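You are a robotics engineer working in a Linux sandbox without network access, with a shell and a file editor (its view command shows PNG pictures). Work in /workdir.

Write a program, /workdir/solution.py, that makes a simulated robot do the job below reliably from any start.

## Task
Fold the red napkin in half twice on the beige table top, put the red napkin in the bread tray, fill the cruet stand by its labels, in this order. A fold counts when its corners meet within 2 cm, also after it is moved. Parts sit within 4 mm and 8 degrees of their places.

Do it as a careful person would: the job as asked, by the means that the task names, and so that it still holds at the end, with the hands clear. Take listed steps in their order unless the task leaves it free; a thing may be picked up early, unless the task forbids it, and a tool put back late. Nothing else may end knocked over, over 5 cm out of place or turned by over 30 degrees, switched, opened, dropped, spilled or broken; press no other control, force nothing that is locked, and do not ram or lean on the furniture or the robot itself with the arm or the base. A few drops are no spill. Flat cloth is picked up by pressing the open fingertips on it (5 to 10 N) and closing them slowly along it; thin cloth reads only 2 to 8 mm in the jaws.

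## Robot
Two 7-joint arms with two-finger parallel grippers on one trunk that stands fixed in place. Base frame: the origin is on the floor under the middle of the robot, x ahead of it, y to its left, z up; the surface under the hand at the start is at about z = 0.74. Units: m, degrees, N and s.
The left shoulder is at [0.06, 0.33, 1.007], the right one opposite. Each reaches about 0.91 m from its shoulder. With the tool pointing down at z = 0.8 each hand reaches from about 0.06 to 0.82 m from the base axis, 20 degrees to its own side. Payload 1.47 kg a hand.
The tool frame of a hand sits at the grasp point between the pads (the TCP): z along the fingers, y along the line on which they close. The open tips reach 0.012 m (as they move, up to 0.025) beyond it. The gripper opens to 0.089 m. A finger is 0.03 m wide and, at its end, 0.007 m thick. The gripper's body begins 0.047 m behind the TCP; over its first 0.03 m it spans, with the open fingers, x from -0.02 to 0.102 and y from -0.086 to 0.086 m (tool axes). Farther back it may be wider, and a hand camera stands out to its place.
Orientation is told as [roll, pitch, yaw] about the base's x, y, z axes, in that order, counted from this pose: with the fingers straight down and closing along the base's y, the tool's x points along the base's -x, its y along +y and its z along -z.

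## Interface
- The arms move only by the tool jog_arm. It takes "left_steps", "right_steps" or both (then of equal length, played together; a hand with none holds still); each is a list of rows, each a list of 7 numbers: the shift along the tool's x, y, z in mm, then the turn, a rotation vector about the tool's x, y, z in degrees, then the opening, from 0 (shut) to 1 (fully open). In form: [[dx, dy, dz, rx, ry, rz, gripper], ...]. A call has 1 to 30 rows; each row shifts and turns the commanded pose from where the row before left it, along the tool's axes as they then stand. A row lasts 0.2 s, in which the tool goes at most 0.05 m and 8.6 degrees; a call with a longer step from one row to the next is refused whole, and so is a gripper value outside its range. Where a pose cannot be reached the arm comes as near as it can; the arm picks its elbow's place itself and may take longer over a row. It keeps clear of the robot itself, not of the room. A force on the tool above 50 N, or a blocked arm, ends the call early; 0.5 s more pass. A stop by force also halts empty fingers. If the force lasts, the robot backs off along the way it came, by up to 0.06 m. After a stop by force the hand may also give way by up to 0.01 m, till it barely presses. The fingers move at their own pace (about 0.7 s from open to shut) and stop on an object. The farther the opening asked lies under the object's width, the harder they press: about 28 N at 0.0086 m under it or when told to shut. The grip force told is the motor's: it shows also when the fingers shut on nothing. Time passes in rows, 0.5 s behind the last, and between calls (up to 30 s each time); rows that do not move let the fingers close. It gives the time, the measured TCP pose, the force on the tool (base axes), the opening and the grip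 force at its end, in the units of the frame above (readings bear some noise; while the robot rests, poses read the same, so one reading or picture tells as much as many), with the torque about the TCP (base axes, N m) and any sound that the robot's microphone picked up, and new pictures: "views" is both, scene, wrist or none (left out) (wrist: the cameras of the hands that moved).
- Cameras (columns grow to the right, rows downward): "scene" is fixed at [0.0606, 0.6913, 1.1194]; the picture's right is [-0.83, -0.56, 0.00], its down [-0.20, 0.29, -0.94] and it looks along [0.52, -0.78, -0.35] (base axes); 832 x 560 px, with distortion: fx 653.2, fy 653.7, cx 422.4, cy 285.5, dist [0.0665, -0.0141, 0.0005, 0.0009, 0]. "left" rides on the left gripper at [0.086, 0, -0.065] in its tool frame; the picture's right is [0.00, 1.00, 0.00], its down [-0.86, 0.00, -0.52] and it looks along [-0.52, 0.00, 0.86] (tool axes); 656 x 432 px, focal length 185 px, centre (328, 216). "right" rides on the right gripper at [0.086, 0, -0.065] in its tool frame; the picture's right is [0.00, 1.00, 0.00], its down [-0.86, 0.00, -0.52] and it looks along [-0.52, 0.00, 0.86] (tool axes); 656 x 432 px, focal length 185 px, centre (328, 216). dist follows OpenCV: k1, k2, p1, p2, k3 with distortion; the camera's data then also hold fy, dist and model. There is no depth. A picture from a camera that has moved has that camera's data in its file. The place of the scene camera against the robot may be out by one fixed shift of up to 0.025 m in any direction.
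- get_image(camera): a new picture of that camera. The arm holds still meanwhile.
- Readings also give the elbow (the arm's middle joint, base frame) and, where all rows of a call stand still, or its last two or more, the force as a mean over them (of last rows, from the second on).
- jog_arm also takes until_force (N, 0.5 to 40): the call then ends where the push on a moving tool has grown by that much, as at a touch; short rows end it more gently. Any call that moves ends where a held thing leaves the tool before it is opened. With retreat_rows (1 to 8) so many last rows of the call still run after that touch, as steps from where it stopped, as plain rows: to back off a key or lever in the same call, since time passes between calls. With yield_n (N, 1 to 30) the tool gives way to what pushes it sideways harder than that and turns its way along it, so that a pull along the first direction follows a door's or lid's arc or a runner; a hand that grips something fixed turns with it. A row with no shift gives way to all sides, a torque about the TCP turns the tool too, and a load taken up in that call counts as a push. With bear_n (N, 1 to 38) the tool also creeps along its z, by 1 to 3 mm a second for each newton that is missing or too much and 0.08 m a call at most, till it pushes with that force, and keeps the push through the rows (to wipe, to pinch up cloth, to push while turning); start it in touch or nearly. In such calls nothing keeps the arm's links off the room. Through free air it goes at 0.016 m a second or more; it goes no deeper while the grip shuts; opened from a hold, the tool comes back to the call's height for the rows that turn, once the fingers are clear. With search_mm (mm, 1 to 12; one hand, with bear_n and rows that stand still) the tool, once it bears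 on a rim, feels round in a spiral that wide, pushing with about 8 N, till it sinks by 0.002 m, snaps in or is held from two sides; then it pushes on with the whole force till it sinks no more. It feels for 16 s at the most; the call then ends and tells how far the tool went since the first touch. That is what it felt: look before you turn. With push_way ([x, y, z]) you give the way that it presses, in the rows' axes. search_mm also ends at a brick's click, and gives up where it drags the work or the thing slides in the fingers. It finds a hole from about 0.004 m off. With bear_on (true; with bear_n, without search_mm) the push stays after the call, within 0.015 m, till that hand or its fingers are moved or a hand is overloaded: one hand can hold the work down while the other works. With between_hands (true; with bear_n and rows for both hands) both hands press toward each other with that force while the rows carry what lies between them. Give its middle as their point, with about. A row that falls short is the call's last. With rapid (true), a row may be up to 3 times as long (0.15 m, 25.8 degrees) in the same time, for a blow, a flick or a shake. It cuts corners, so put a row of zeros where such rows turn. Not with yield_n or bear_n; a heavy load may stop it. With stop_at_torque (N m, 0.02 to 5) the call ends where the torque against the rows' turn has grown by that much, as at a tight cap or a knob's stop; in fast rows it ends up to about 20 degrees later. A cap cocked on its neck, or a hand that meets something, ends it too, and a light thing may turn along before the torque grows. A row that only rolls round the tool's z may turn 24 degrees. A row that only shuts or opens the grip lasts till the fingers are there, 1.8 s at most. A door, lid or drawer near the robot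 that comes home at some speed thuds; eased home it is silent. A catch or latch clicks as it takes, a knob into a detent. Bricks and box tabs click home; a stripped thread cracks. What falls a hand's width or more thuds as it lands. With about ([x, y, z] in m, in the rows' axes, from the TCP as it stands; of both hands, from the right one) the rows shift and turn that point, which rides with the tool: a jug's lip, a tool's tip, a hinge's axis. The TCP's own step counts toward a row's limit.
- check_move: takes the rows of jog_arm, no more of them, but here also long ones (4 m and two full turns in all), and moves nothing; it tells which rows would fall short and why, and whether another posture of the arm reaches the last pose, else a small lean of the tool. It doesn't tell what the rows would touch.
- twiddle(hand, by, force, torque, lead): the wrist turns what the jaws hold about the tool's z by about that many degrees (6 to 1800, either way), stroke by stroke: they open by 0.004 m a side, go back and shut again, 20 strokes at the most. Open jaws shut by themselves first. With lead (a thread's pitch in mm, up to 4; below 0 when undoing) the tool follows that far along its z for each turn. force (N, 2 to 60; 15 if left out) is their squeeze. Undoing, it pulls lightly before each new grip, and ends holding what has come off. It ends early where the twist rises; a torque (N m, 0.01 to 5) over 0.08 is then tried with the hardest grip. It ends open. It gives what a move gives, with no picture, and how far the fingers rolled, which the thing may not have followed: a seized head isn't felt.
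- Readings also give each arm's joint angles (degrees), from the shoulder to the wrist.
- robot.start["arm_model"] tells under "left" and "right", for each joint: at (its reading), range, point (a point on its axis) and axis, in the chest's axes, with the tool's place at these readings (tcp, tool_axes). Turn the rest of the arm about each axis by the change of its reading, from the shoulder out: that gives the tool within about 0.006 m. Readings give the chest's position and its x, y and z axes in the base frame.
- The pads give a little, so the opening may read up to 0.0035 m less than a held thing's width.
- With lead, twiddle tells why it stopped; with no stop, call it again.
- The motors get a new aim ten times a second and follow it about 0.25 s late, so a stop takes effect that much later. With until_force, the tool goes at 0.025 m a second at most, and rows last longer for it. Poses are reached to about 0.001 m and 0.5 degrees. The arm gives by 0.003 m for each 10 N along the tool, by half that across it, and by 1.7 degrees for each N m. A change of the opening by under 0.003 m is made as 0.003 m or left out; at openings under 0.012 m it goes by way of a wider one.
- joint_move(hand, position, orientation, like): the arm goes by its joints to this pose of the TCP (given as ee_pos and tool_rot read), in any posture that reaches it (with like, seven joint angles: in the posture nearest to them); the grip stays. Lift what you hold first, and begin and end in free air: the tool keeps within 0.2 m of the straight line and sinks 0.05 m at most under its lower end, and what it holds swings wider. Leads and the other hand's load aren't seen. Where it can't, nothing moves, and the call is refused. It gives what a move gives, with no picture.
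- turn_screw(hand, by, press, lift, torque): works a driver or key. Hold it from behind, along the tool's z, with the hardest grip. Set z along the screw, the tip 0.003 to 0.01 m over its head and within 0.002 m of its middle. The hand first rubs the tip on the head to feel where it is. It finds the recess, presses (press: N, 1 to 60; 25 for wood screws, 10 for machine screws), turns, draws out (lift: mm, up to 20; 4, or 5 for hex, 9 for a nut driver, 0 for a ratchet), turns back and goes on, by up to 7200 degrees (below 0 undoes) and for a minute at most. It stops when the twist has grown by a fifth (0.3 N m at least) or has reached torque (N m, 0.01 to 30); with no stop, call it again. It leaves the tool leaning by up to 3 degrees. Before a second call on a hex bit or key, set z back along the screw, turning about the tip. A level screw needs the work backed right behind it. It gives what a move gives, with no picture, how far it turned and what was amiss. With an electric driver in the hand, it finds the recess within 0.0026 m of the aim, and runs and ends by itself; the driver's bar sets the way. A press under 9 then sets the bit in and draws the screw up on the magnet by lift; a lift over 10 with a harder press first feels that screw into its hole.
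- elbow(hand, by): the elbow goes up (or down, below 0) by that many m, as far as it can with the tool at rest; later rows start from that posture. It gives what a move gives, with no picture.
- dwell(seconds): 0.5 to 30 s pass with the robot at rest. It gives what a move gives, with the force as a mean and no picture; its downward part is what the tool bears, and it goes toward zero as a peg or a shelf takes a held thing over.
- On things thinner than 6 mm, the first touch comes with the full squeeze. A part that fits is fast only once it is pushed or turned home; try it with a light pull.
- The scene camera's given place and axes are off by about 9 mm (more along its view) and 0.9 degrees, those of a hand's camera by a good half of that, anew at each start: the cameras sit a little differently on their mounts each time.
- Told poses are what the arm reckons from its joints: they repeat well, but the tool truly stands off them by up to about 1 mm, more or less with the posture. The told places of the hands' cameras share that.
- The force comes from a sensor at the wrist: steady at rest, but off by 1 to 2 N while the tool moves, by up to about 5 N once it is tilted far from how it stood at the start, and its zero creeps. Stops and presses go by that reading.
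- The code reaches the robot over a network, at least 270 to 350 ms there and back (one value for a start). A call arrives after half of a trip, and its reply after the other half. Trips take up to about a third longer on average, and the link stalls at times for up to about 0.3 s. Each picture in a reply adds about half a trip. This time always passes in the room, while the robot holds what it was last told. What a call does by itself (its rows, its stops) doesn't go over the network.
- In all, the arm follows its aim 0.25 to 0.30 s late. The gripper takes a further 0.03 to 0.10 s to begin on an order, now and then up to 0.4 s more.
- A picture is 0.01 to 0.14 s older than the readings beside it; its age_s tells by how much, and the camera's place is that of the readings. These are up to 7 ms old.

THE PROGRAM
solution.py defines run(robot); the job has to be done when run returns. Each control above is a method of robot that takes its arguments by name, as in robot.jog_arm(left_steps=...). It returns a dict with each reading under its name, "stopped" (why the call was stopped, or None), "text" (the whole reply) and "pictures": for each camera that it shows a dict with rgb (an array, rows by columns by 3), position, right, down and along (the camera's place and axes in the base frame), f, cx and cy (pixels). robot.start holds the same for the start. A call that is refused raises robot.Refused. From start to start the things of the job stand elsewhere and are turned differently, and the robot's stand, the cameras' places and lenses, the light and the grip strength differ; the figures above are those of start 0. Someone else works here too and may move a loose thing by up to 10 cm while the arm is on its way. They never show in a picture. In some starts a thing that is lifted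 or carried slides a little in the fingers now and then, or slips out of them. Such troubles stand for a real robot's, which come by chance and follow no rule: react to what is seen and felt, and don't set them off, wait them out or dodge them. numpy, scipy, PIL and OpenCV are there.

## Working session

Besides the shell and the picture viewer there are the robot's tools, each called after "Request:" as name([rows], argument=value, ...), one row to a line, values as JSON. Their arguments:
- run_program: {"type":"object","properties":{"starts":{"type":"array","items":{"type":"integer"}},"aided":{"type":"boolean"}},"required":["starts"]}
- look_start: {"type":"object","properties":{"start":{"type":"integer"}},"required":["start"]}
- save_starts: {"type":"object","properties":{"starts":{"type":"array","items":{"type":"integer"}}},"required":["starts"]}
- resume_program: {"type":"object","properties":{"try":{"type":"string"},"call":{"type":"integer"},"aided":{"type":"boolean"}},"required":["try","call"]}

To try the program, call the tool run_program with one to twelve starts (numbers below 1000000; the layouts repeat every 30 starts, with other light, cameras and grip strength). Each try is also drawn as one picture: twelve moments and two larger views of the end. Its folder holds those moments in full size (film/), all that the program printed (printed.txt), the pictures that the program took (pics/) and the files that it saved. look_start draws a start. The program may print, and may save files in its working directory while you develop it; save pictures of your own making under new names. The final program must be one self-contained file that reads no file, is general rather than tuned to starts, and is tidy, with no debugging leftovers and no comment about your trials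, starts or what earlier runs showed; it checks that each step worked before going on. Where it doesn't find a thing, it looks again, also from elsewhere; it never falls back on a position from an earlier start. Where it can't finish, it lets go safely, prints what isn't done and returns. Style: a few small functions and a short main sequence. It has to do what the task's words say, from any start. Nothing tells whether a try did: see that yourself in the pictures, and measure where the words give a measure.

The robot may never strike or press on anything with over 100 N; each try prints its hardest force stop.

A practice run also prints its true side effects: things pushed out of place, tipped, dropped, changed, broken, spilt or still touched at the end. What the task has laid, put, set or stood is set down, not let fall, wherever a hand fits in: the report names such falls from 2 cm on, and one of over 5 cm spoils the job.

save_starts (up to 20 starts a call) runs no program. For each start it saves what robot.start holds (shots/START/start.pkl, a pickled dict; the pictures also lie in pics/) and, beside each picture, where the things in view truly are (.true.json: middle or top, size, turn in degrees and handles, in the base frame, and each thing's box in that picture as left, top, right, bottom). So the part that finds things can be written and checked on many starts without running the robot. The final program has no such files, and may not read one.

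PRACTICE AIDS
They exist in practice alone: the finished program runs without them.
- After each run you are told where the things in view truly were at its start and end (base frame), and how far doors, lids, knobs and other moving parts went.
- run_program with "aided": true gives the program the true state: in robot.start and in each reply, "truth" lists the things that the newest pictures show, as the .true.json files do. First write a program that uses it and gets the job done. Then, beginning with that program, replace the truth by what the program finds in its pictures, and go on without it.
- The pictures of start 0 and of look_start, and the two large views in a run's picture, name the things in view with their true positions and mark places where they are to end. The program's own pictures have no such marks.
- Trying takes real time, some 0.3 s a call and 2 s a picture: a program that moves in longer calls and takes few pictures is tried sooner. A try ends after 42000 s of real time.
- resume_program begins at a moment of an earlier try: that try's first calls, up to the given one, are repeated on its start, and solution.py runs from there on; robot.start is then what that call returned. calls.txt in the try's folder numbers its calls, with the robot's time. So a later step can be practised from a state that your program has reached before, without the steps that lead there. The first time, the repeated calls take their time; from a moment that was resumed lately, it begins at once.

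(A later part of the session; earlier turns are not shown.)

```bash
cd /workdir && ls && wc -l src/* && cat src/a_base.py src/b_rig.py
```

```text
mk.sh
pics
runs
shots
solution.py
src
start0
w
  145 src/a_base.py
  176 src/b_rig.py
  117 src/c_find.py
   57 src/d_cruets.py
   70 src/dev.py
   70 src/e_napkin.py
  190 src/f_cloth.py
  825 total
"""Fold the napkin in half twice, lay it in the bread tray, then fill the cruet stand.

Lengths are in metres and angles in degrees, in the base frame. A hand's pose is
(x, y, z, spin, lean_x, lean_y): spin is the bearing of the camera side of the hand, and
lean is how far the fingers point towards +x and +y instead of straight down.
"""
import itertools

import cv2
import numpy as np
from scipy.ndimage import gaussian_filter1d, map_coordinates, minimum_filter1d
from scipy.optimize import least_squares, linear_sum_assignment
from scipy.spatial.transform import Rotation

HANDS = ("left", "right")
TABLE_Z = 0.74
OPEN = 0.0887
DOWN = np.diag([-1.0, 1.0, -1.0])


class Failed(Exception):
    """A step could not be finished."""


# ---------------------------------------------------------------- geometry

def vec(*parts):
    return np.hstack(parts).astype(float)


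def norm(v):
    return np.linalg.norm(v, axis=-1)


def unit(v):
    return v / np.maximum(norm(v), 1e-9)[..., None]


def heading(angle):
    return np.stack([np.cos(np.radians(angle)), np.sin(np.radians(angle))], -1)


def bearing(v):
    return np.degrees(np.arctan2(v[..., 1], v[..., 0]))


def wrap(angle, middle=0, period=360):
    return (angle - middle + period / 2) % period + middle - period / 2


def grid(*ranges):
    return np.stack(np.meshgrid(*ranges, indexing="ij"), -1).reshape(-1, len(ranges))


def turned(rotvec):
    return Rotation.from_rotvec(rotvec, degrees=True).as_matrix()


def tool_axes(pose):
    """The tool's x, y and z as columns, for one pose or many."""
    spin, lean_x, lean_y = np.moveaxis(pose[..., 3:6], -1, 0)
    return (turned(np.stack([lean_y, -lean_x, 0 * spin], -1))
            @ turned(np.stack([0 * spin, 0 * spin, spin + 180], -1)) @ DOWN)


def box(centre, half, rotvec=(0, 0, 0), rounding=0.0):
    return vec(centre), vec(half), turned(rotvec), rounding


def distance_to(points, boxes):
    """Signed distance from each point to the nearest box."""
    nearest = np.full(points.shape[:-1], 1.0)
    for centre, half, axes, rounding in boxes:
        out = np.abs((points - centre) @ axes) - half
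        nearest = np.minimum(nearest, norm(np.maximum(out, 0)) + np.minimum(out.max(-1), 0) - rounding)
    return nearest


# ---------------------------------------------------------------- kinematics

class Arm:
    """Kinematics and bulk of one arm; every method works on many postures at once."""

    def __init__(self, start, hand):
        model, chest = start["arm_model"][hand], vec(start["chest position"])
        self.sign = 1 if hand == "left" else -1
        self.points, self.axes = np.array(model["point"]) + chest, unit(np.array(model["axis"]))
        self.tcp, self.tool = model["tcp"] + chest, np.array(model["tool_axes"]).T
        self.zero, self.limits = vec(model["at"]), np.array(model["range"]) + [6, -6]
        self.shoulder = self.points[0]

    def forward(self, joints):
        """TCP, tool axes, and the point and axis of each joint."""
        rot, shift = np.tile(np.eye(3), (len(joints), 1, 1)), np.zeros((len(joints), 3))
        points, axes = [], []
        for point, axis, angle in zip(self.points, self.axes, (joints - self.zero).T):
            points.append(rot @ point + shift)
            axes.append(rot @ axis)
            rot = rot @ turned(np.outer(angle, axis))
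            shift = points[-1] - rot @ point
        return rot @ self.tcp + shift, rot @ self.tool, np.stack(points, 1), np.stack(axes, 1)

    def inverse(self, poses, swing):
        """Joint angles with the third one held at swing, and whether they reach the poses."""
        outward, goal = bearing(poses[:, :2] - self.shoulder[:2]), tool_axes(poses)
        joints = np.tile(vec(0, 15, 0, 95, 0, 60, 0), (len(poses), 1))
        joints[:, 2] = swing
        joints[:, 0] = -self.sign * outward - 0.7 * joints[:, 2]
        joints[:, 6] = self.sign * (poses[:, 3] - outward)
        for _ in range(25):
            tcp, tool, points, axes = self.forward(joints)
            error = np.c_[poses[:, :3] - tcp, 0.3 * Rotation.from_matrix(goal @ tool.mT).as_rotvec()]
            slopes = np.concatenate([np.cross(axes, tcp[:, None] - points), 0.3 * axes], 2)
            slopes[:, 2] = 0
            step = np.degrees(slopes @ np.linalg.solve(slopes.mT @ slopes + 2e-4 * np.eye(6), error[..., None]))[..., 0]
            joints = np.clip(joints + step / np.maximum(1, norm(step) / 30)[:, None], *self.limits.T)
        return joints, (norm(error) < 0.001) & (joints[:, 3] > 30) & (joints[:, 5] > 8)

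    def clearance(self, joints, opening, boxes):
        """Least distance from the arm and its hand to the boxes; the arm counts with a margin."""
        tcp, tool, points, axes = self.forward(joints)
        elbow, wrist = points[:, 3], points[:, 5]
        knee = wrist - axes[:, 4] * ((wrist - elbow) * axes[:, 4]).sum(1, keepdims=True)
        spine = np.stack([elbow, knee, 0.7 * knee + 0.3 * wrist, 0.4 * knee + 0.6 * wrist, wrist], 1)
        links = np.concatenate([spine, spine - 0.08 * axes[:, [3, 3, 3, 5, 5]], points[:, 6:]], 1)
        hand, radii = hand_balls(tcp, tool, opening)
        return np.minimum((distance_to(links, boxes) - 0.066).min(1), (distance_to(hand, boxes) - radii).min(1))


def hand_balls(tcp, tool, opening):
    """Centres and radii of balls that cover a hand with its camera."""
    finger = [(x, side * (opening / 2 + y), z, r) for x in (-0.011, 0.011) for side in (-1, 1)
              for y, z, r in ((0.004, 0.02, 0.005), (0.004, 0.005, 0.005), (0.018, -0.018, 0.011),
                              (0.025, -0.035, 0.012), (0.03, -0.052, 0.012))]
    body = [(0, y, z, 0.04) for y in (-0.022, 0.022) for z in (-0.105, -0.14)]
    balls = np.array(finger + body + [(0.086, 0, -0.07, 0.03), (0.06, 0, -0.11, 0.02)])
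    return tcp[..., None, :] + balls[:, :3] @ tool.mT, balls[:, 3]


def furniture(table):
    """Keep-out zones round the table's middle: the cabinet, its handle, the mixer and the leaflet."""
    middle = vec(table, TABLE_Z)
    return [box(middle + (0.25, -0.895, 0), (0.5, 0.5, 2)), box(middle + (-0.28, -0.92, 0), (0.04, 0.5, 0.52)),
            box(middle + (-0.1, 0.75, 0), (0.25, 0.3, 0.2)),
            box(middle + (0.235, 0.035, 0.124), (0.17, 0.285, 0.01), (0, -54, 0))]


# ---------------------------------------------------------------- cameras

class View:
    """One picture of a hand's camera, whose place is put right by shift (picture axes)."""

    def __init__(self, picture, shift=(0, 0, 0)):
        self.rgb = picture["rgb"].astype(np.float32)
        self.axes = np.c_[picture["right"], picture["down"], picture["along"]]
        self.position = picture["position"] + self.axes @ shift
        self.focal, self.middle = picture["f"], vec(picture["cx"], picture["cy"])
        self.clear = np.ones(self.rgb.shape[:2], np.float32)
        self.tones = np.log(self.rgb + 20)
        smooth = cv2.GaussianBlur(self.tones, (0, 0), 0.6)
        down, right = np.gradient(smooth, axis=(0, 1))
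        self.slopes = np.stack([(right * right).sum(2), (right * down).sum(2), (down * down).sum(2)], -1)

    def hide_fingers(self, tcp, tool, width):
        """Mark the pixels that the fingers, and anything between them, may cover."""
        tip, half = 0.012 if width > 0.085 else 0.026, width / 2
        finger = np.array([(0.017, 0, 0), (0.017, 0.011, 0), (0.017, 0.014, -0.025), (0.02, 0.04, -0.036),
                           (0.02, 0.05, -0.055), (-0.017, 0, -0.055), (-0.017, -0.001, 0)]) + (0, half, tip)
        shapes = [self.project(tcp + finger * (1, side, 1) @ tool.T).astype(np.int32) for side in (-1, 1)]
        for shape in shapes if width > 0.045 else [np.concatenate(shapes)]:
            cv2.fillConvexPoly(self.clear, cv2.convexHull(shape), 0)
        self.clear[shapes[0][3, 1]:] = 0
        return self

    def project(self, points):
        rays = (points - self.position) @ self.axes
        return self.middle + self.focal * rays[..., :2] / np.maximum(rays[..., 2:], 1e-3)

    def sample(self, image, points):
        """An image derived from the picture, read at these points; 0 outside it."""
        pixels = self.project(points).astype(np.float32).reshape(-1, 1, 2)
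        parts = [cv2.remap(image, pixels[i:i + 30000], None, cv2.INTER_LINEAR) for i in range(0, len(pixels), 30000)]
        return np.concatenate(parts).reshape(points.shape[:-1] + image.shape[2:])

    def sees(self, points):
        return self.sample(self.clear, points) > 0.99


# Stretches of an open finger's outline as its camera sees it (tool axes, mm).
FINGER_OUTLINE = np.array([[(15, 50.2, 10.1), (15, 48, 10.1)], [(10, 44.5, 10), (-10, 44.5, 10)],
                           [(-15, 44.9, 7), (-15, 44.9, -16)], [(15, 53.1, -18), (15, 52.7, -6)],
                           [(15, 52.1, 2), (15, 52, 9)]]) / 1000


def calibrate(pictures, tcp, tool):
    """The camera's shift on its mount, from where its open fingers show in the pictures."""
    view = View(pictures[-1])
    bright = np.max([p["rgb"].mean(2) for p in pictures], 0)
    lines = tcp + np.stack([FINGER_OUTLINE, FINGER_OUTLINE[:, ::-1] * (1, -1, 1)]).reshape(-1, 2, 3) @ tool.T
    points = np.linspace(lines[:, 0], lines[:, 1], 5, axis=1).reshape(-1, 3)
    along = unit(view.project(lines[:, 1]) - view.project(lines[:, 0])).repeat(5, 0)
    outward = np.c_[-along[:, 1], along[:, 0]]

    def pixels(shift):
        return view.project(points - (shift @ view.axes.T)[..., None, :])

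    def shade(where):
        return map_coordinates(bright, [where[..., 1], where[..., 0]], order=1) + 10

    shifts = grid(*[np.arange(-0.021, 0.022, 0.0015)] * 3)
    contrast = np.log(shade(pixels(shifts) + 1.5 * outward) / shade(pixels(shifts) - 1.5 * outward))
    shift, steps = shifts[contrast.sum(1).argmax()], np.linspace(-3, 3, 25)
    for _ in range(3):
        rise = np.maximum(np.diff(shade(pixels(shift)[:, None] + steps[:, None] * outward[:, None])), 0) ** 2 + 1e-6
        edge = pixels(shift) + outward * (rise @ (steps[1:] + steps[:-1]) / 2 / rise.sum(1))[:, None]
        shift = least_squares(lambda mm: ((pixels(mm / 1000) - edge) * outward).sum(1), shift * 1000,
                              loss="soft_l1", f_scale=0.4).x / 1000
    return shift


# ---------------------------------------------------------------- motion

class Rig:
    """The robot, its latest readings and what is known about its cameras."""

    def __init__(self, robot):
        self.robot, self.reading = robot, robot.start
        self.arms = {hand: Arm(robot.start, hand) for hand in HANDS}
        self.opening = dict.fromkeys(HANDS, OPEN)
        self.shifts = dict.fromkeys(HANDS, np.zeros(3))

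    def call(self, control, **arguments):
        self.reading = getattr(self.robot, control)(**arguments)
        return self.reading["stopped"]

    def joints(self, hand):
        return vec(self.reading[hand + "_joint angles"])

    def width(self, hand):
        return self.reading[hand + "_grip_width"]

    def tool(self, hand):
        return Rotation.from_euler("xyz", self.reading[hand + "_tool_rot"], degrees=True).as_matrix() @ DOWN

    def pose(self, hand):
        tcp, tool = vec(self.reading[hand + "_ee_pos"]), self.tool(hand)
        lean = np.degrees(np.arccos(min(1, -tool[2, 2]))) * unit(tool[:2, 2])
        spin = bearing(turned([-lean[1], lean[0], 0]) @ tool[:, 0])
        arm = self.arms[hand]
        return vec(tcp, wrap(spin, bearing(tcp - arm.shoulder) + arm.sign * self.joints(hand)[6]), lean)

    def picture(self, hand):
        return self.robot.get_image(camera=hand)["pictures"][hand]

    def look(self, hand):
        view = View(self.picture(hand), self.shifts[hand])
        return view.hide_fingers(self.pose(hand)[:3], self.tool(hand), self.width(hand))

    def move(self, ways, step=0.04, **options):
        """Take each hand along straight lines through its waypoints; returns why it stopped early, if it did.

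        A waypoint may give: to (the pose or its first part), by (a shift), z, spin, lean, opening, rows.
        """
        ways = {hand: way if isinstance(way, list) else [way] for hand, way in ways.items()}
        paths = {hand: [vec(self.pose(hand), self.opening[hand])] for hand in ways}
        for points in itertools.zip_longest(*ways.values(), fillvalue={}):
            goals = [waypoint(path[-1], point) for path, point in zip(paths.values(), points)]
            spans = [goal - path[-1] for path, goal in zip(paths.values(), goals)]
            count = max([p.get("rows", 1) for p in points] + [norm(s[:3]) / step for s in spans]
                        + [(abs(s[3]) + norm(s[4:6])) / 8 for s in spans])
            for path, goal in zip(paths.values(), goals):
                path.extend(np.linspace(path[-1], goal, int(np.ceil(count)) + 1)[1:])
        rows = {hand: as_rows(np.array(path)) for hand, path in paths.items()}
        for first in range(0, len(next(iter(rows.values()))), 30):
            part = {hand: rows[hand][first:first + 30] for hand in rows}
            stopped = self.call("jog_arm", **{hand + "_steps": part[hand] for hand in part}, **options)
            self.opening.update({hand: part[hand][-1][6] * OPEN for hand in part})
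            if stopped:
                return stopped
        return None

    def swing_to(self, hand, joints):
        """Go to a posture by the joints."""
        tcp, tool = self.arms[hand].forward(joints[None])[:2]
        angles = Rotation.from_matrix(tool[0] @ DOWN).as_euler("xyz", degrees=True)
        return self.call("joint_move", hand=hand, position=tcp[0].tolist(), orientation=angles.tolist(),
                         like=joints.tolist())

    def travel(self, hand, pose, boxes=()):
        """Go to a pose through free air, with the elbow as square as the boxes allow."""
        swings = vec(0, -20, -40)
        joints, reached = self.arms[hand].inverse(np.tile(pose, (3, 1)), swings)
        room = np.minimum(self.arms[hand].clearance(joints, OPEN, boxes), 0.03) + 1e-4 * swings
        return self.swing_to(hand, joints[np.where(reached, room, -1).argmax()])

    def rest(self, hand):
        """Bring a raised hand to its resting place, out of the other one's way."""
        pose = vec(0.28, 0.42, 1.1, 20, 0, 0) if hand == "left" else vec(0.28, -0.17, 1.1, -50, 0, 0)
        joints = self.arms[hand].inverse(pose[None], 0)[0][0]
        if hand == "right" and self.pose(hand)[1] < -0.45:
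            for base in (self.joints(hand)[0], joints[0]):
                self.swing_to(hand, vec(base, -45, 0, 90, 0, 135, 90))
        if np.abs(joints - self.joints(hand)).max() > 2:
            self.swing_to(hand, joints)


def waypoint(state, point):
    """The pose and opening that a waypoint asks for, starting from state."""
    state = state.copy()
    for key, first in (("to", 0), ("z", 2), ("spin", 3), ("lean", 4), ("opening", 6)):
        if key in point:
            state[first:first + np.size(point[key])] = point[key]
    state[:3] += point.get("by", 0)
    return state


def as_rows(path):
    tools = tool_axes(path)
    shifts = (np.diff(path[:, :3], axis=0)[:, None] @ tools[:-1])[:, 0]
    turns = Rotation.from_matrix(tools[:-1].mT @ tools[1:]).as_rotvec(degrees=True)
    return np.c_[1000 * shifts, turns, np.clip(path[1:, 6] / OPEN, 0, 1)].tolist()
```

```bash
cd /workdir && cat src/e_napkin.py src/f_cloth.py src/dev.py w/x2.py mk.sh
```

```text
# ---------------------------------------------------------------- seeing the napkin

SIDE = 0.32
SPREAD_AT = vec(-0.175, 0.17)


def left_of(v):
    return np.stack([-v[..., 1], v[..., 0]], -1)


def redness(view):
    return cv2.GaussianBlur(view.tones @ np.float32([1, -2, 1]), (0, 0), 0.7)


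class Napkin:
    """The napkin's outline where all views agree on it, anticlockwise with a point every 2 mm."""

    def __init__(self, views, middle, z=TABLE_Z + 0.002):
        cells = grid(*[np.arange(-0.3, 0.3, 0.001)] * 2) + middle
        points = np.c_[cells, np.full(len(cells), z)]
        seen = np.array([view.sees(points) for view in views])
        red = np.array([view.sample(redness(view), points) for view in views]) > 0.25
        mask = ((red | ~seen).all(0) & seen.any(0)).reshape(600, 600).astype(np.uint8)
        mask = cv2.morphologyEx(mask, cv2.MORPH_OPEN, np.ones((3, 3)))
        contours = cv2.findContours(mask, cv2.RETR_EXTERNAL, cv2.CHAIN_APPROX_NONE)[0]
        contour = max(contours, key=cv2.contourArea, default=np.zeros((1, 1, 2), np.int32))
        self.area = cv2.contourArea(contour) * 1e-6 / SIDE ** 2
        if self.area < 0.08:
            raise Failed("the napkin is not in sight")
        line = gaussian_filter1d(cells[0] + 0.001 * contour[:, 0, ::-1], 1.5, axis=0, mode="wrap")
        run = np.r_[0, np.cumsum(norm(np.diff(line, axis=0)))]
        self.outline = np.stack([np.interp(np.arange(0, run[-1], 0.002), run, part) for part in line.T], 1)

    def at(self, index):
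        return self.outline[index % len(self.outline)]

    def angles(self, span):
        """The inner angle at every point of the outline, measured over span points each way."""
        ahead, back = (np.roll(self.outline, shift, 0) - self.outline for shift in (-span, span))
        return (bearing(back) - bearing(ahead)) % 360

    def tips(self):
        angles = self.angles(12)
        return np.flatnonzero((angles == minimum_filter1d(angles, 31, mode="wrap")) & (angles < 135))

    def straight_run(self, tip, way):
        """For how many points the outline runs nearly straight on from a tip."""
        points = self.at(tip + way * np.arange(166)) - self.at(tip)
        bulge = np.tril(np.abs(left_of(unit(points)) @ points.T)).max(1)
        return int(np.argmax(np.r_[bulge > 0.004 + 0.03 * norm(points), True])) - 1

    def corners(self):
        """The four outermost corners, anticlockwise from the near right one."""
        turn = wrap(cv2.minAreaRect(np.float32(1000 * self.outline))[2], 0, 90)
        found = []
        for index in (self.outline @ heading(turn + vec(-135, -45, 45, 135)).T).argmax(0):
            lines = [(self.at(index + way * np.arange(4, 11)).mean(0), self.at(index + way * np.arange(11, 18)).mean(0))
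                     for way in (-1, 1)]
            normals = np.array([left_of(unit(b - a)) for a, b in lines])
            crossing = np.linalg.lstsq(normals, [n @ a for n, (a, b) in zip(normals, lines)])[0]
            found.append(crossing if norm(crossing - self.at(index)) < 0.008 else self.at(index))
        return np.array(found)


def look_at_napkin(rig, middle):
    rig.move({"left": dict(to=vec(middle + (0, 0.1), 1.03, 90, 0, 0), opening=OPEN),
              "right": dict(to=vec(middle - (0, 0.1), 1.03, -90, 0, 0), opening=OPEN)})
    return Napkin([rig.look(hand) for hand in HANDS], middle)


# ---------------------------------------------------------------- handling the napkin

PINCH_WIDTH, PINCH_Z, LAY_Z = 0.04, 0.767, 0.769
TOUCH_Z = TABLE_Z + 0.002


def in_reach(arm, point, spin, level=False):
    """The hand's pose there with the least lean that the arm needs; level keeps both fingertips equally low."""
    way = heading(spin) if level else unit(point[:2] - arm.shoulder[:2])
    leans = np.outer([0, 8, -8, 15, -15, 22, -22, 30, -30, 38, -38, 45, -45], way)
    poses = np.c_[np.tile(vec(point, spin), (len(leans), 1)), leans]
    reached = arm.inverse(poses, 0)[1]
    return poses[reached.argmax()] if reached.any() else None if level else poses[0]


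def hand_spin(arm, at, axis, turn, goal):
    """A spin along this axis that leaves the wrist room to turn on by turn on its way to goal."""
    outward = bearing(np.array([at, goal]) - arm.shoulder[:2])
    spins = wrap(axis + vec(0, 180), outward[0])
    strain = np.maximum(np.abs(spins - outward[0]), np.abs(spins + turn - outward[1]))
    return spins[(np.maximum(strain, 160) - arm.sign * np.sin(np.radians(spins + turn))).argmin()]


def room_to_pinch(scene, pose):
    balls, radii = hand_balls(pose[:3] - 0.005 * UP, tool_axes(pose), PINCH_WIDTH)
    on_table = pose[0] > scene.table[0] - 0.36 and pose[1] < scene.table[1] + 0.345
    return on_table and (distance_to(balls, scene.obstacles()) - radii).min() > 0.003


def hands_apart(poses):
    (left, radii), (right, _) = (hand_balls(pose[:3], tool_axes(pose), PINCH_WIDTH) for pose in poses)
    return (norm(left[:, None] - right) - radii[:, None] - radii).min() > 0.015


def pinch(rig, poses):
    """Pinch up the cloth at each hand's pose and lift it a little; lets go again unless all hands hold it."""
    rig.move({hand: [dict(to=pose + (0, 0, 0.08, 0, 0, 0), opening=PINCH_WIDTH), dict(to=pose, rows=3)]
              for hand, pose in poses.items()}, step=0.048)
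    rig.move({hand: dict(opening=0, rows=6) for hand in poses}, bear_n=7)
    rig.move({hand: dict(by=(0, 0, 0.02)) for hand in poses})
    peek(rig, 'pinched')
    if all(0.0006 < rig.width(hand) < 0.02 for hand in poses):
        return True
    let_go(rig, poses)
    return False


def let_go(rig, hands):
    rig.move({hand: [dict(opening=PINCH_WIDTH, rows=4), {}, dict(by=(0, 0, 0.07), rows=2)] for hand in hands})


def carry(rig, holds, stops):
    """Take the held cloth through (place, height, rows) stops; holds gives each hand's offset and spin."""
    return rig.move({hand: [dict(to=in_reach(rig.arms[hand], vec(place + offset, z), spin), rows=rows)
                            for place, z, rows in stops] for hand, (offset, spin) in holds.items()}, step=0.048)


def lay(rig, holds, end, way, length, floor=0.0):
    """Lift cloth that will hang by this length, lay it down moving along way as far as end, and let go."""
    touch, start = TOUCH_Z + floor + length, end - (length - 0.01) * way
    here = np.mean([rig.pose(hand)[:2] for hand in holds], 0)
    carry(rig, holds, [((here + start) / 2, max(touch - 0.04, 0.92), 3), (start - 0.03 * way, touch + 0.025, 3),
                       (start - 0.03 * way, touch + 0.025, 2)])
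    peek(rig, 'hang', 'scene')
    carry(rig, holds, [(start + 0.02 * way, touch - 0.012, 3), (end - 0.02 * way, LAY_Z + floor + 0.012, round(length / 0.025)),
                       (end, LAY_Z + floor, 2)])
    peek(rig, 'laid', *holds)
    let_go(rig, holds)


def hem_pairs(napkin, free_side):
    """Straight stretches of the outline to lift the napkin by: merit, and choices of (place, outward) at both ends."""
    angles = napkin.angles(12)
    for tip, way in itertools.product(napkin.tips(), (-1, 1)):
        count = napkin.straight_run(tip, way)
        end = min(tip + way * np.arange(max(count - 20, 0), count + 1), key=lambda i: angles[i % len(angles)])
        ends = np.array([tip, end])
        along, free = napkin.at(end) - napkin.at(tip), free_side * (napkin.at(ends) - napkin.outline.mean(0))[:, 0]
        square = np.minimum(np.abs(angles[ends % len(angles)] - 90), 60)
        if norm(along) > 0.17:
            inward = 0.021 * way * left_of(unit(along))
            yield (1 + 1.5 * norm(along) + free.max() + 0.3 * free.min() - square @ (0.002, 0.001),
                   [[(napkin.at(i + side * way * slide) + inward, -side * unit(along)) for slide in (7, 14, 21, 28)]
                    for i, side in ((tip, 1), (end, -1))], inward)


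def tip_pairs(napkin):
    """Pairs of tips to lift the napkin by, in the form of hem_pairs."""
    angles = napkin.angles(12)
    for pair in itertools.combinations(napkin.tips(), 2):
        points = napkin.at(np.array(pair))
        outward = [unit(napkin.at(tip) - (napkin.at(tip - 12) + napkin.at(tip + 12)) / 2) for tip in pair]
        yield (norm(points[0] - points[1]) - 0.001 * np.maximum(angles[list(pair)], 90).sum(),
               [[(point - depth * out, out) for depth in (0.019, 0.03, 0.045)] for point, out in zip(points, outward)], None)


def plan_pinches(rig, scene, choices):
    """Poses for both hands at the first free choices, and their spins once the pair lies across the table."""
    spots = [next(((at, out) for at, out in end if room_to_pinch(scene, vec(at, PINCH_Z, bearing(out), 0, 0))), None)
             for end in choices]
    if None in spots:
        return None
    spots.sort(key=lambda spot: -spot[0] @ (0.2, 1))
    across = spots[0][0] - spots[1][0]
    poses, holds = {}, {}
    for (hand, arm), (at, out) in zip(rig.arms.items(), spots):
        turn, offset = wrap(90 * arm.sign - bearing(out), 90 - bearing(across)), vec(0, arm.sign * (norm(across) / 2 + 0.003))
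        spin = hand_spin(arm, at, bearing(out), turn, scene.table + SPREAD_AT + offset - (0.15, 0))
        poses[hand], holds[hand] = in_reach(arm, vec(at, PINCH_Z), spin, level=True), (offset, spin + turn)
        if poses[hand] is None or not room_to_pinch(scene, poses[hand]):
            return None
    return (poses, holds) if hands_apart(poses.values()) else None


def shake_out(rig, scene, pairs):
    """Lift the napkin by the best pair of places, let it hang and lay it out; returns the side of its free edge."""
    middle = scene.table + SPREAD_AT
    for _, choices, inward in pairs:
        if plan := plan_pinches(rig, scene, choices):
            break
    else:
        raise Failed("the napkin cannot be reached")
    poses, holds = plan
    log('pair', inward is not None, poses['left'].round(2), poses['right'].round(2))
    if not pinch(rig, poses):
        return None
    if inward is not None:
        side = -np.sign(left_of(poses["left"][:2] - poses["right"][:2]) @ inward)
        lay(rig, holds, middle - (0.135 * side, 0), vec(-side, 0), SIDE - 0.02)
        return side
    carry(rig, {hand: (offset + 0.02 * np.sign(offset), spin) for hand, (offset, spin) in holds.items()}, [(middle + (0, 0.04), 1.0, 1)])
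    rig.move({"right": dict(to=vec(middle[0], rig.pose("left")[1] - 0.4))}, until_force=3)
    half = min((rig.pose("left")[1] - rig.pose("right")[1]) / 2 - 0.005, 0.15)
    lay(rig, {hand: (half * np.sign(offset), spin) for hand, (offset, spin) in holds.items()}, middle - (0.11, 0), vec(-1, 0), 0.25)
    return 1


def side_lengths(corners):
    return norm(np.roll(corners, -1, 0) - corners)


def spread(rig, scene):
    """Work the napkin open until it lies flat; returns it and the side of the edge that hung free."""
    chance, free_side, best = np.random.default_rng(0), 0, 0
    for k in range(ROUNDS):
        rig.robot.tag = f'look{k}'
        napkin = look_at_napkin(rig, scene.table + SPREAD_AT)
        log('ROUND', k, 'call', rig.robot.calls, 'area', round(napkin.area, 3), side_lengths(napkin.corners()), napkin.corners().round(3).tolist()); nap()
        if napkin.area > 0.93 and np.abs(side_lengths(napkin.corners()) - SIDE).max() < 0.018:
            return napkin, free_side or 1
        pairs = list(tip_pairs(napkin)) + (list(hem_pairs(napkin, free_side)) if free_side else [])
        doubt, best = 0.08 * (napkin.area < best + 0.03 and napkin.area < 0.8), max(best, napkin.area)
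        pairs.sort(key=lambda pair: doubt * chance.normal() - pair[0])
        free_side = shake_out(rig, scene, pairs) or free_side
    raise Failed("the napkin does not lie flat")


def first_fold(rig, scene, napkin, free_side):
    """Lift the flat napkin by both ends of its middle line and lay it down doubled."""
    near_right, far_right, far_left, near_left = napkin.corners()
    ends = np.array([near_left + far_left, near_right + far_right]) / 2
    across = unit(ends[0] - ends[1])
    ends += 0.016 * np.array([-across, across])
    poses = {hand: in_reach(arm, vec(end, PINCH_Z), bearing(across * arm.sign), level=True) for (hand, arm), end in zip(rig.arms.items(), ends)}
    if pinch(rig, poses):
        holds = {hand: (vec(0, arm.sign * (norm(ends[0] - ends[1]) / 2 + 0.002)), 90 * arm.sign) for hand, arm in rig.arms.items()}
        lay(rig, holds, scene.table + SPREAD_AT + (0.09 * free_side, 0), vec(free_side, 0), SIDE / 2)


def second_fold(rig, scene, napkin):
    """Lift the doubled napkin by its middle and lay it down doubled again."""
    corners = napkin.corners()
    along = corners[2] + corners[3] - corners[0] - corners[1]
    middle = scene.table + SPREAD_AT
    rig.move({"right": dict(to=vec(middle + (-0.03, -0.3), 1.05))})
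    if pinch(rig, {"left": in_reach(rig.arms["left"], vec(corners.mean(0), PINCH_Z + 0.002), bearing(along) - 90, level=True)}):
        lay(rig, {"left": (vec(0, 0), 0)}, middle - (0, 0.1), vec(0, -1), SIDE / 2, 0.002)
    rig.move({"left": dict(to=vec(middle + (0, 0.1), 1.03))})


def put_in_tray(rig, scene, napkin):
    corners = napkin.corners()
    along = unit(corners[1] - corners[0])
    rig.move({"left": dict(to=vec(scene.table + SPREAD_AT + (0, 0.2), 1.05))})
    at = (corners[0] + corners[1]) / 2 + 0.02 * left_of(along)
    if pinch(rig, {"right": in_reach(rig.arms["right"], vec(at, PINCH_Z + 0.004), bearing(along), level=True)}):
        way = heading(scene.tray[2] - 90)
        lay(rig, {"right": (vec(0, 0), scene.tray[2])}, scene.tray[:2] + 0.06 * way, way, SIDE / 2, 0.012)


# ================================================================ DEV
import os, re, pickle, time, traceback
np.set_printoptions(precision=3, suppress=True, linewidth=170)
START = int(re.findall(r'start(\d+)', os.getcwd())[-1]) if 'start' in os.getcwd() else -1
TRUTH = {}
_log = open('log.txt', 'a') if START >= 0 else None
_t0 = time.time()
def log(*a):
    if _log: _log.write(' '.join(map(str, a)) + '\n'); _log.flush()
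class Spy:
    def __init__(s, robot):
        s.r = robot; s.start = robot.start; s.Refused = robot.Refused; s.n = 0; s.calls = 0; s.last = robot.start; s.tag = ''; s.take(robot.start); s.rig = None
    def take(s, o):
        tr = o.get('truth')
        if tr:
            for t in (tr['things'] if isinstance(tr, dict) else tr): TRUTH[t['name']] = t
        if 'left_ee_pos' in o: s.last = o
    def __getattr__(s, name):
        def f(**kw):
            s.calls += 1
            try: o = getattr(s.r, name)(**kw)
            except s.Refused as e:
                log('REFUSED', name, str(e)[:200]); raise
            s.take(o)
            if o.get('stopped'): log(f'  #{s.calls} t{o.get("time")} STOP', o['stopped'][:90])
            if name != 'get_image':
                m = re.findall(r'(?:sound|heard|thud|click)[^\n]*', o.get('text', ''))
                if m: log(f'  #{s.calls} SOUND', m)
            for h, p in (o.get('pictures') or {}).items():
                pickle.dump(dict(pic=p, truth=dict(TRUTH), last={k: v for k, v in s.last.items() if k not in ('pictures', 'arm_model')},
                                 shift=s.rig.shifts.get(h) if s.rig else None), open(f'shot_{s.calls:03d}_{h}_{s.tag}.pkl', 'wb'))
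            return o
        return f
def say(rig, hand, tag=''):
    o = rig.reading
    log(f"#{rig.robot.calls} t{o['time']} wall{time.time()-_t0:.0f} {tag} {hand}", rig.pose(hand), 'q', rig.joints(hand).round(), 'F', o[hand + '_wrist_force'], 'w', o[hand + '_grip_width'])
def devrig(robot):
    spy = Spy(robot); rig = Rig(spy); spy.rig = rig; return rig
def nap(tag=''):
    n = TRUTH.get('red napkin')
    if n: log('  NAP', tag, n['own_corners'], 'open', n['lies_open'], 'top', n['top_z'])
def peek(rig, tag, *cams):
    rig.robot.tag = tag
    for c in cams: rig.picture(c)
    for h in HANDS: say(rig, h, tag)
    if cams: nap(tag)
def dev_start(rig):
    """table from truth, calibration, hands to the look pose"""
    rig.robot.tag = 'cal'
    pics = {h: [rig.robot.start['pictures'][h]] if 'pictures' in rig.robot.start and h in rig.robot.start['pictures'] else [] for h in HANDS}
    rig.travel('left', vec(.40, .22, 1.1, 90, 0, 0)); pics['left'].append(rig.picture('left'))
    T = vec(TRUTH['beige table top']['top'][:2]); mid = T + SPREAD_AT
    rig.rest('right')
    for h, s in zip(HANDS, (1, -1)):
        rig.travel(h, vec(mid + (0, .1 * s), 1.03, 90 * s, 0, 0)); pics[h].append(rig.picture(h))
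        rig.shifts[h] = calibrate(pics[h], rig.pose(h)[:3], rig.tool(h)); log('shift', h, rig.shifts[h])
    pickle.dump((T, rig.shifts), open(f'/workdir/w/state_{START}.pkl', 'wb'))
    return T
def dev_resume(rig):
    T, rig.shifts = pickle.load(open(f'/workdir/w/state_{START}.pkl', 'rb')); return T
ROUNDS = 6
NM = dict(salt='salt cellar', pepper='pepper pot', oil='oil cruet', vinegar='vinegar cruet', herbs='herb shaker')
def true_scene(T):
    tr = TRUTH['bread tray']; st = vec(TRUTH['cruet stand']['centre'][:2])
    return Scene(T, vec(st + (.009, 0), 0), vec(tr['centre'][:2], wrap(tr['yaw'], 0, 90)), {n: vec(TRUTH[NM[n]]['centre'][:2]) for n in NM if NM[n] in TRUTH})
def look(rig, scene, tag):
    rig.robot.tag = 'look' + tag; n = look_at_napkin(rig, scene.table + SPREAD_AT)
    log('ROUND', tag, 'call', rig.robot.calls, 'area', round(n.area, 3), side_lengths(n.corners()), n.corners().round(3).tolist()); nap(); return n
def run(robot):
    rig=devrig(robot); spy=rig.robot
    try:
        T=dev_start(rig); sc=true_scene(T)
        n,side=spread(rig,sc)
        first_fold(rig,sc,n,side); n=look(rig,sc,'F1')
        if n.area>.62: return
        second_fold(rig,sc,n); n=look(rig,sc,'F2'); peek(rig,'end','scene')
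        if n.area>.36: return
        put_in_tray(rig,sc,n); rig.move({'right':dict(to=vec(sc.tray[:2]-(.05,0),.95))}); peek(rig,'tray','right','scene')
    except Exception: log(traceback.format_exc())
#!/bin/sh
cd /workdir; cat src/[a-h]_*.py src/dev.py w/$1.py > solution.py; python3 -c "import solution" && wc -l solution.py
```

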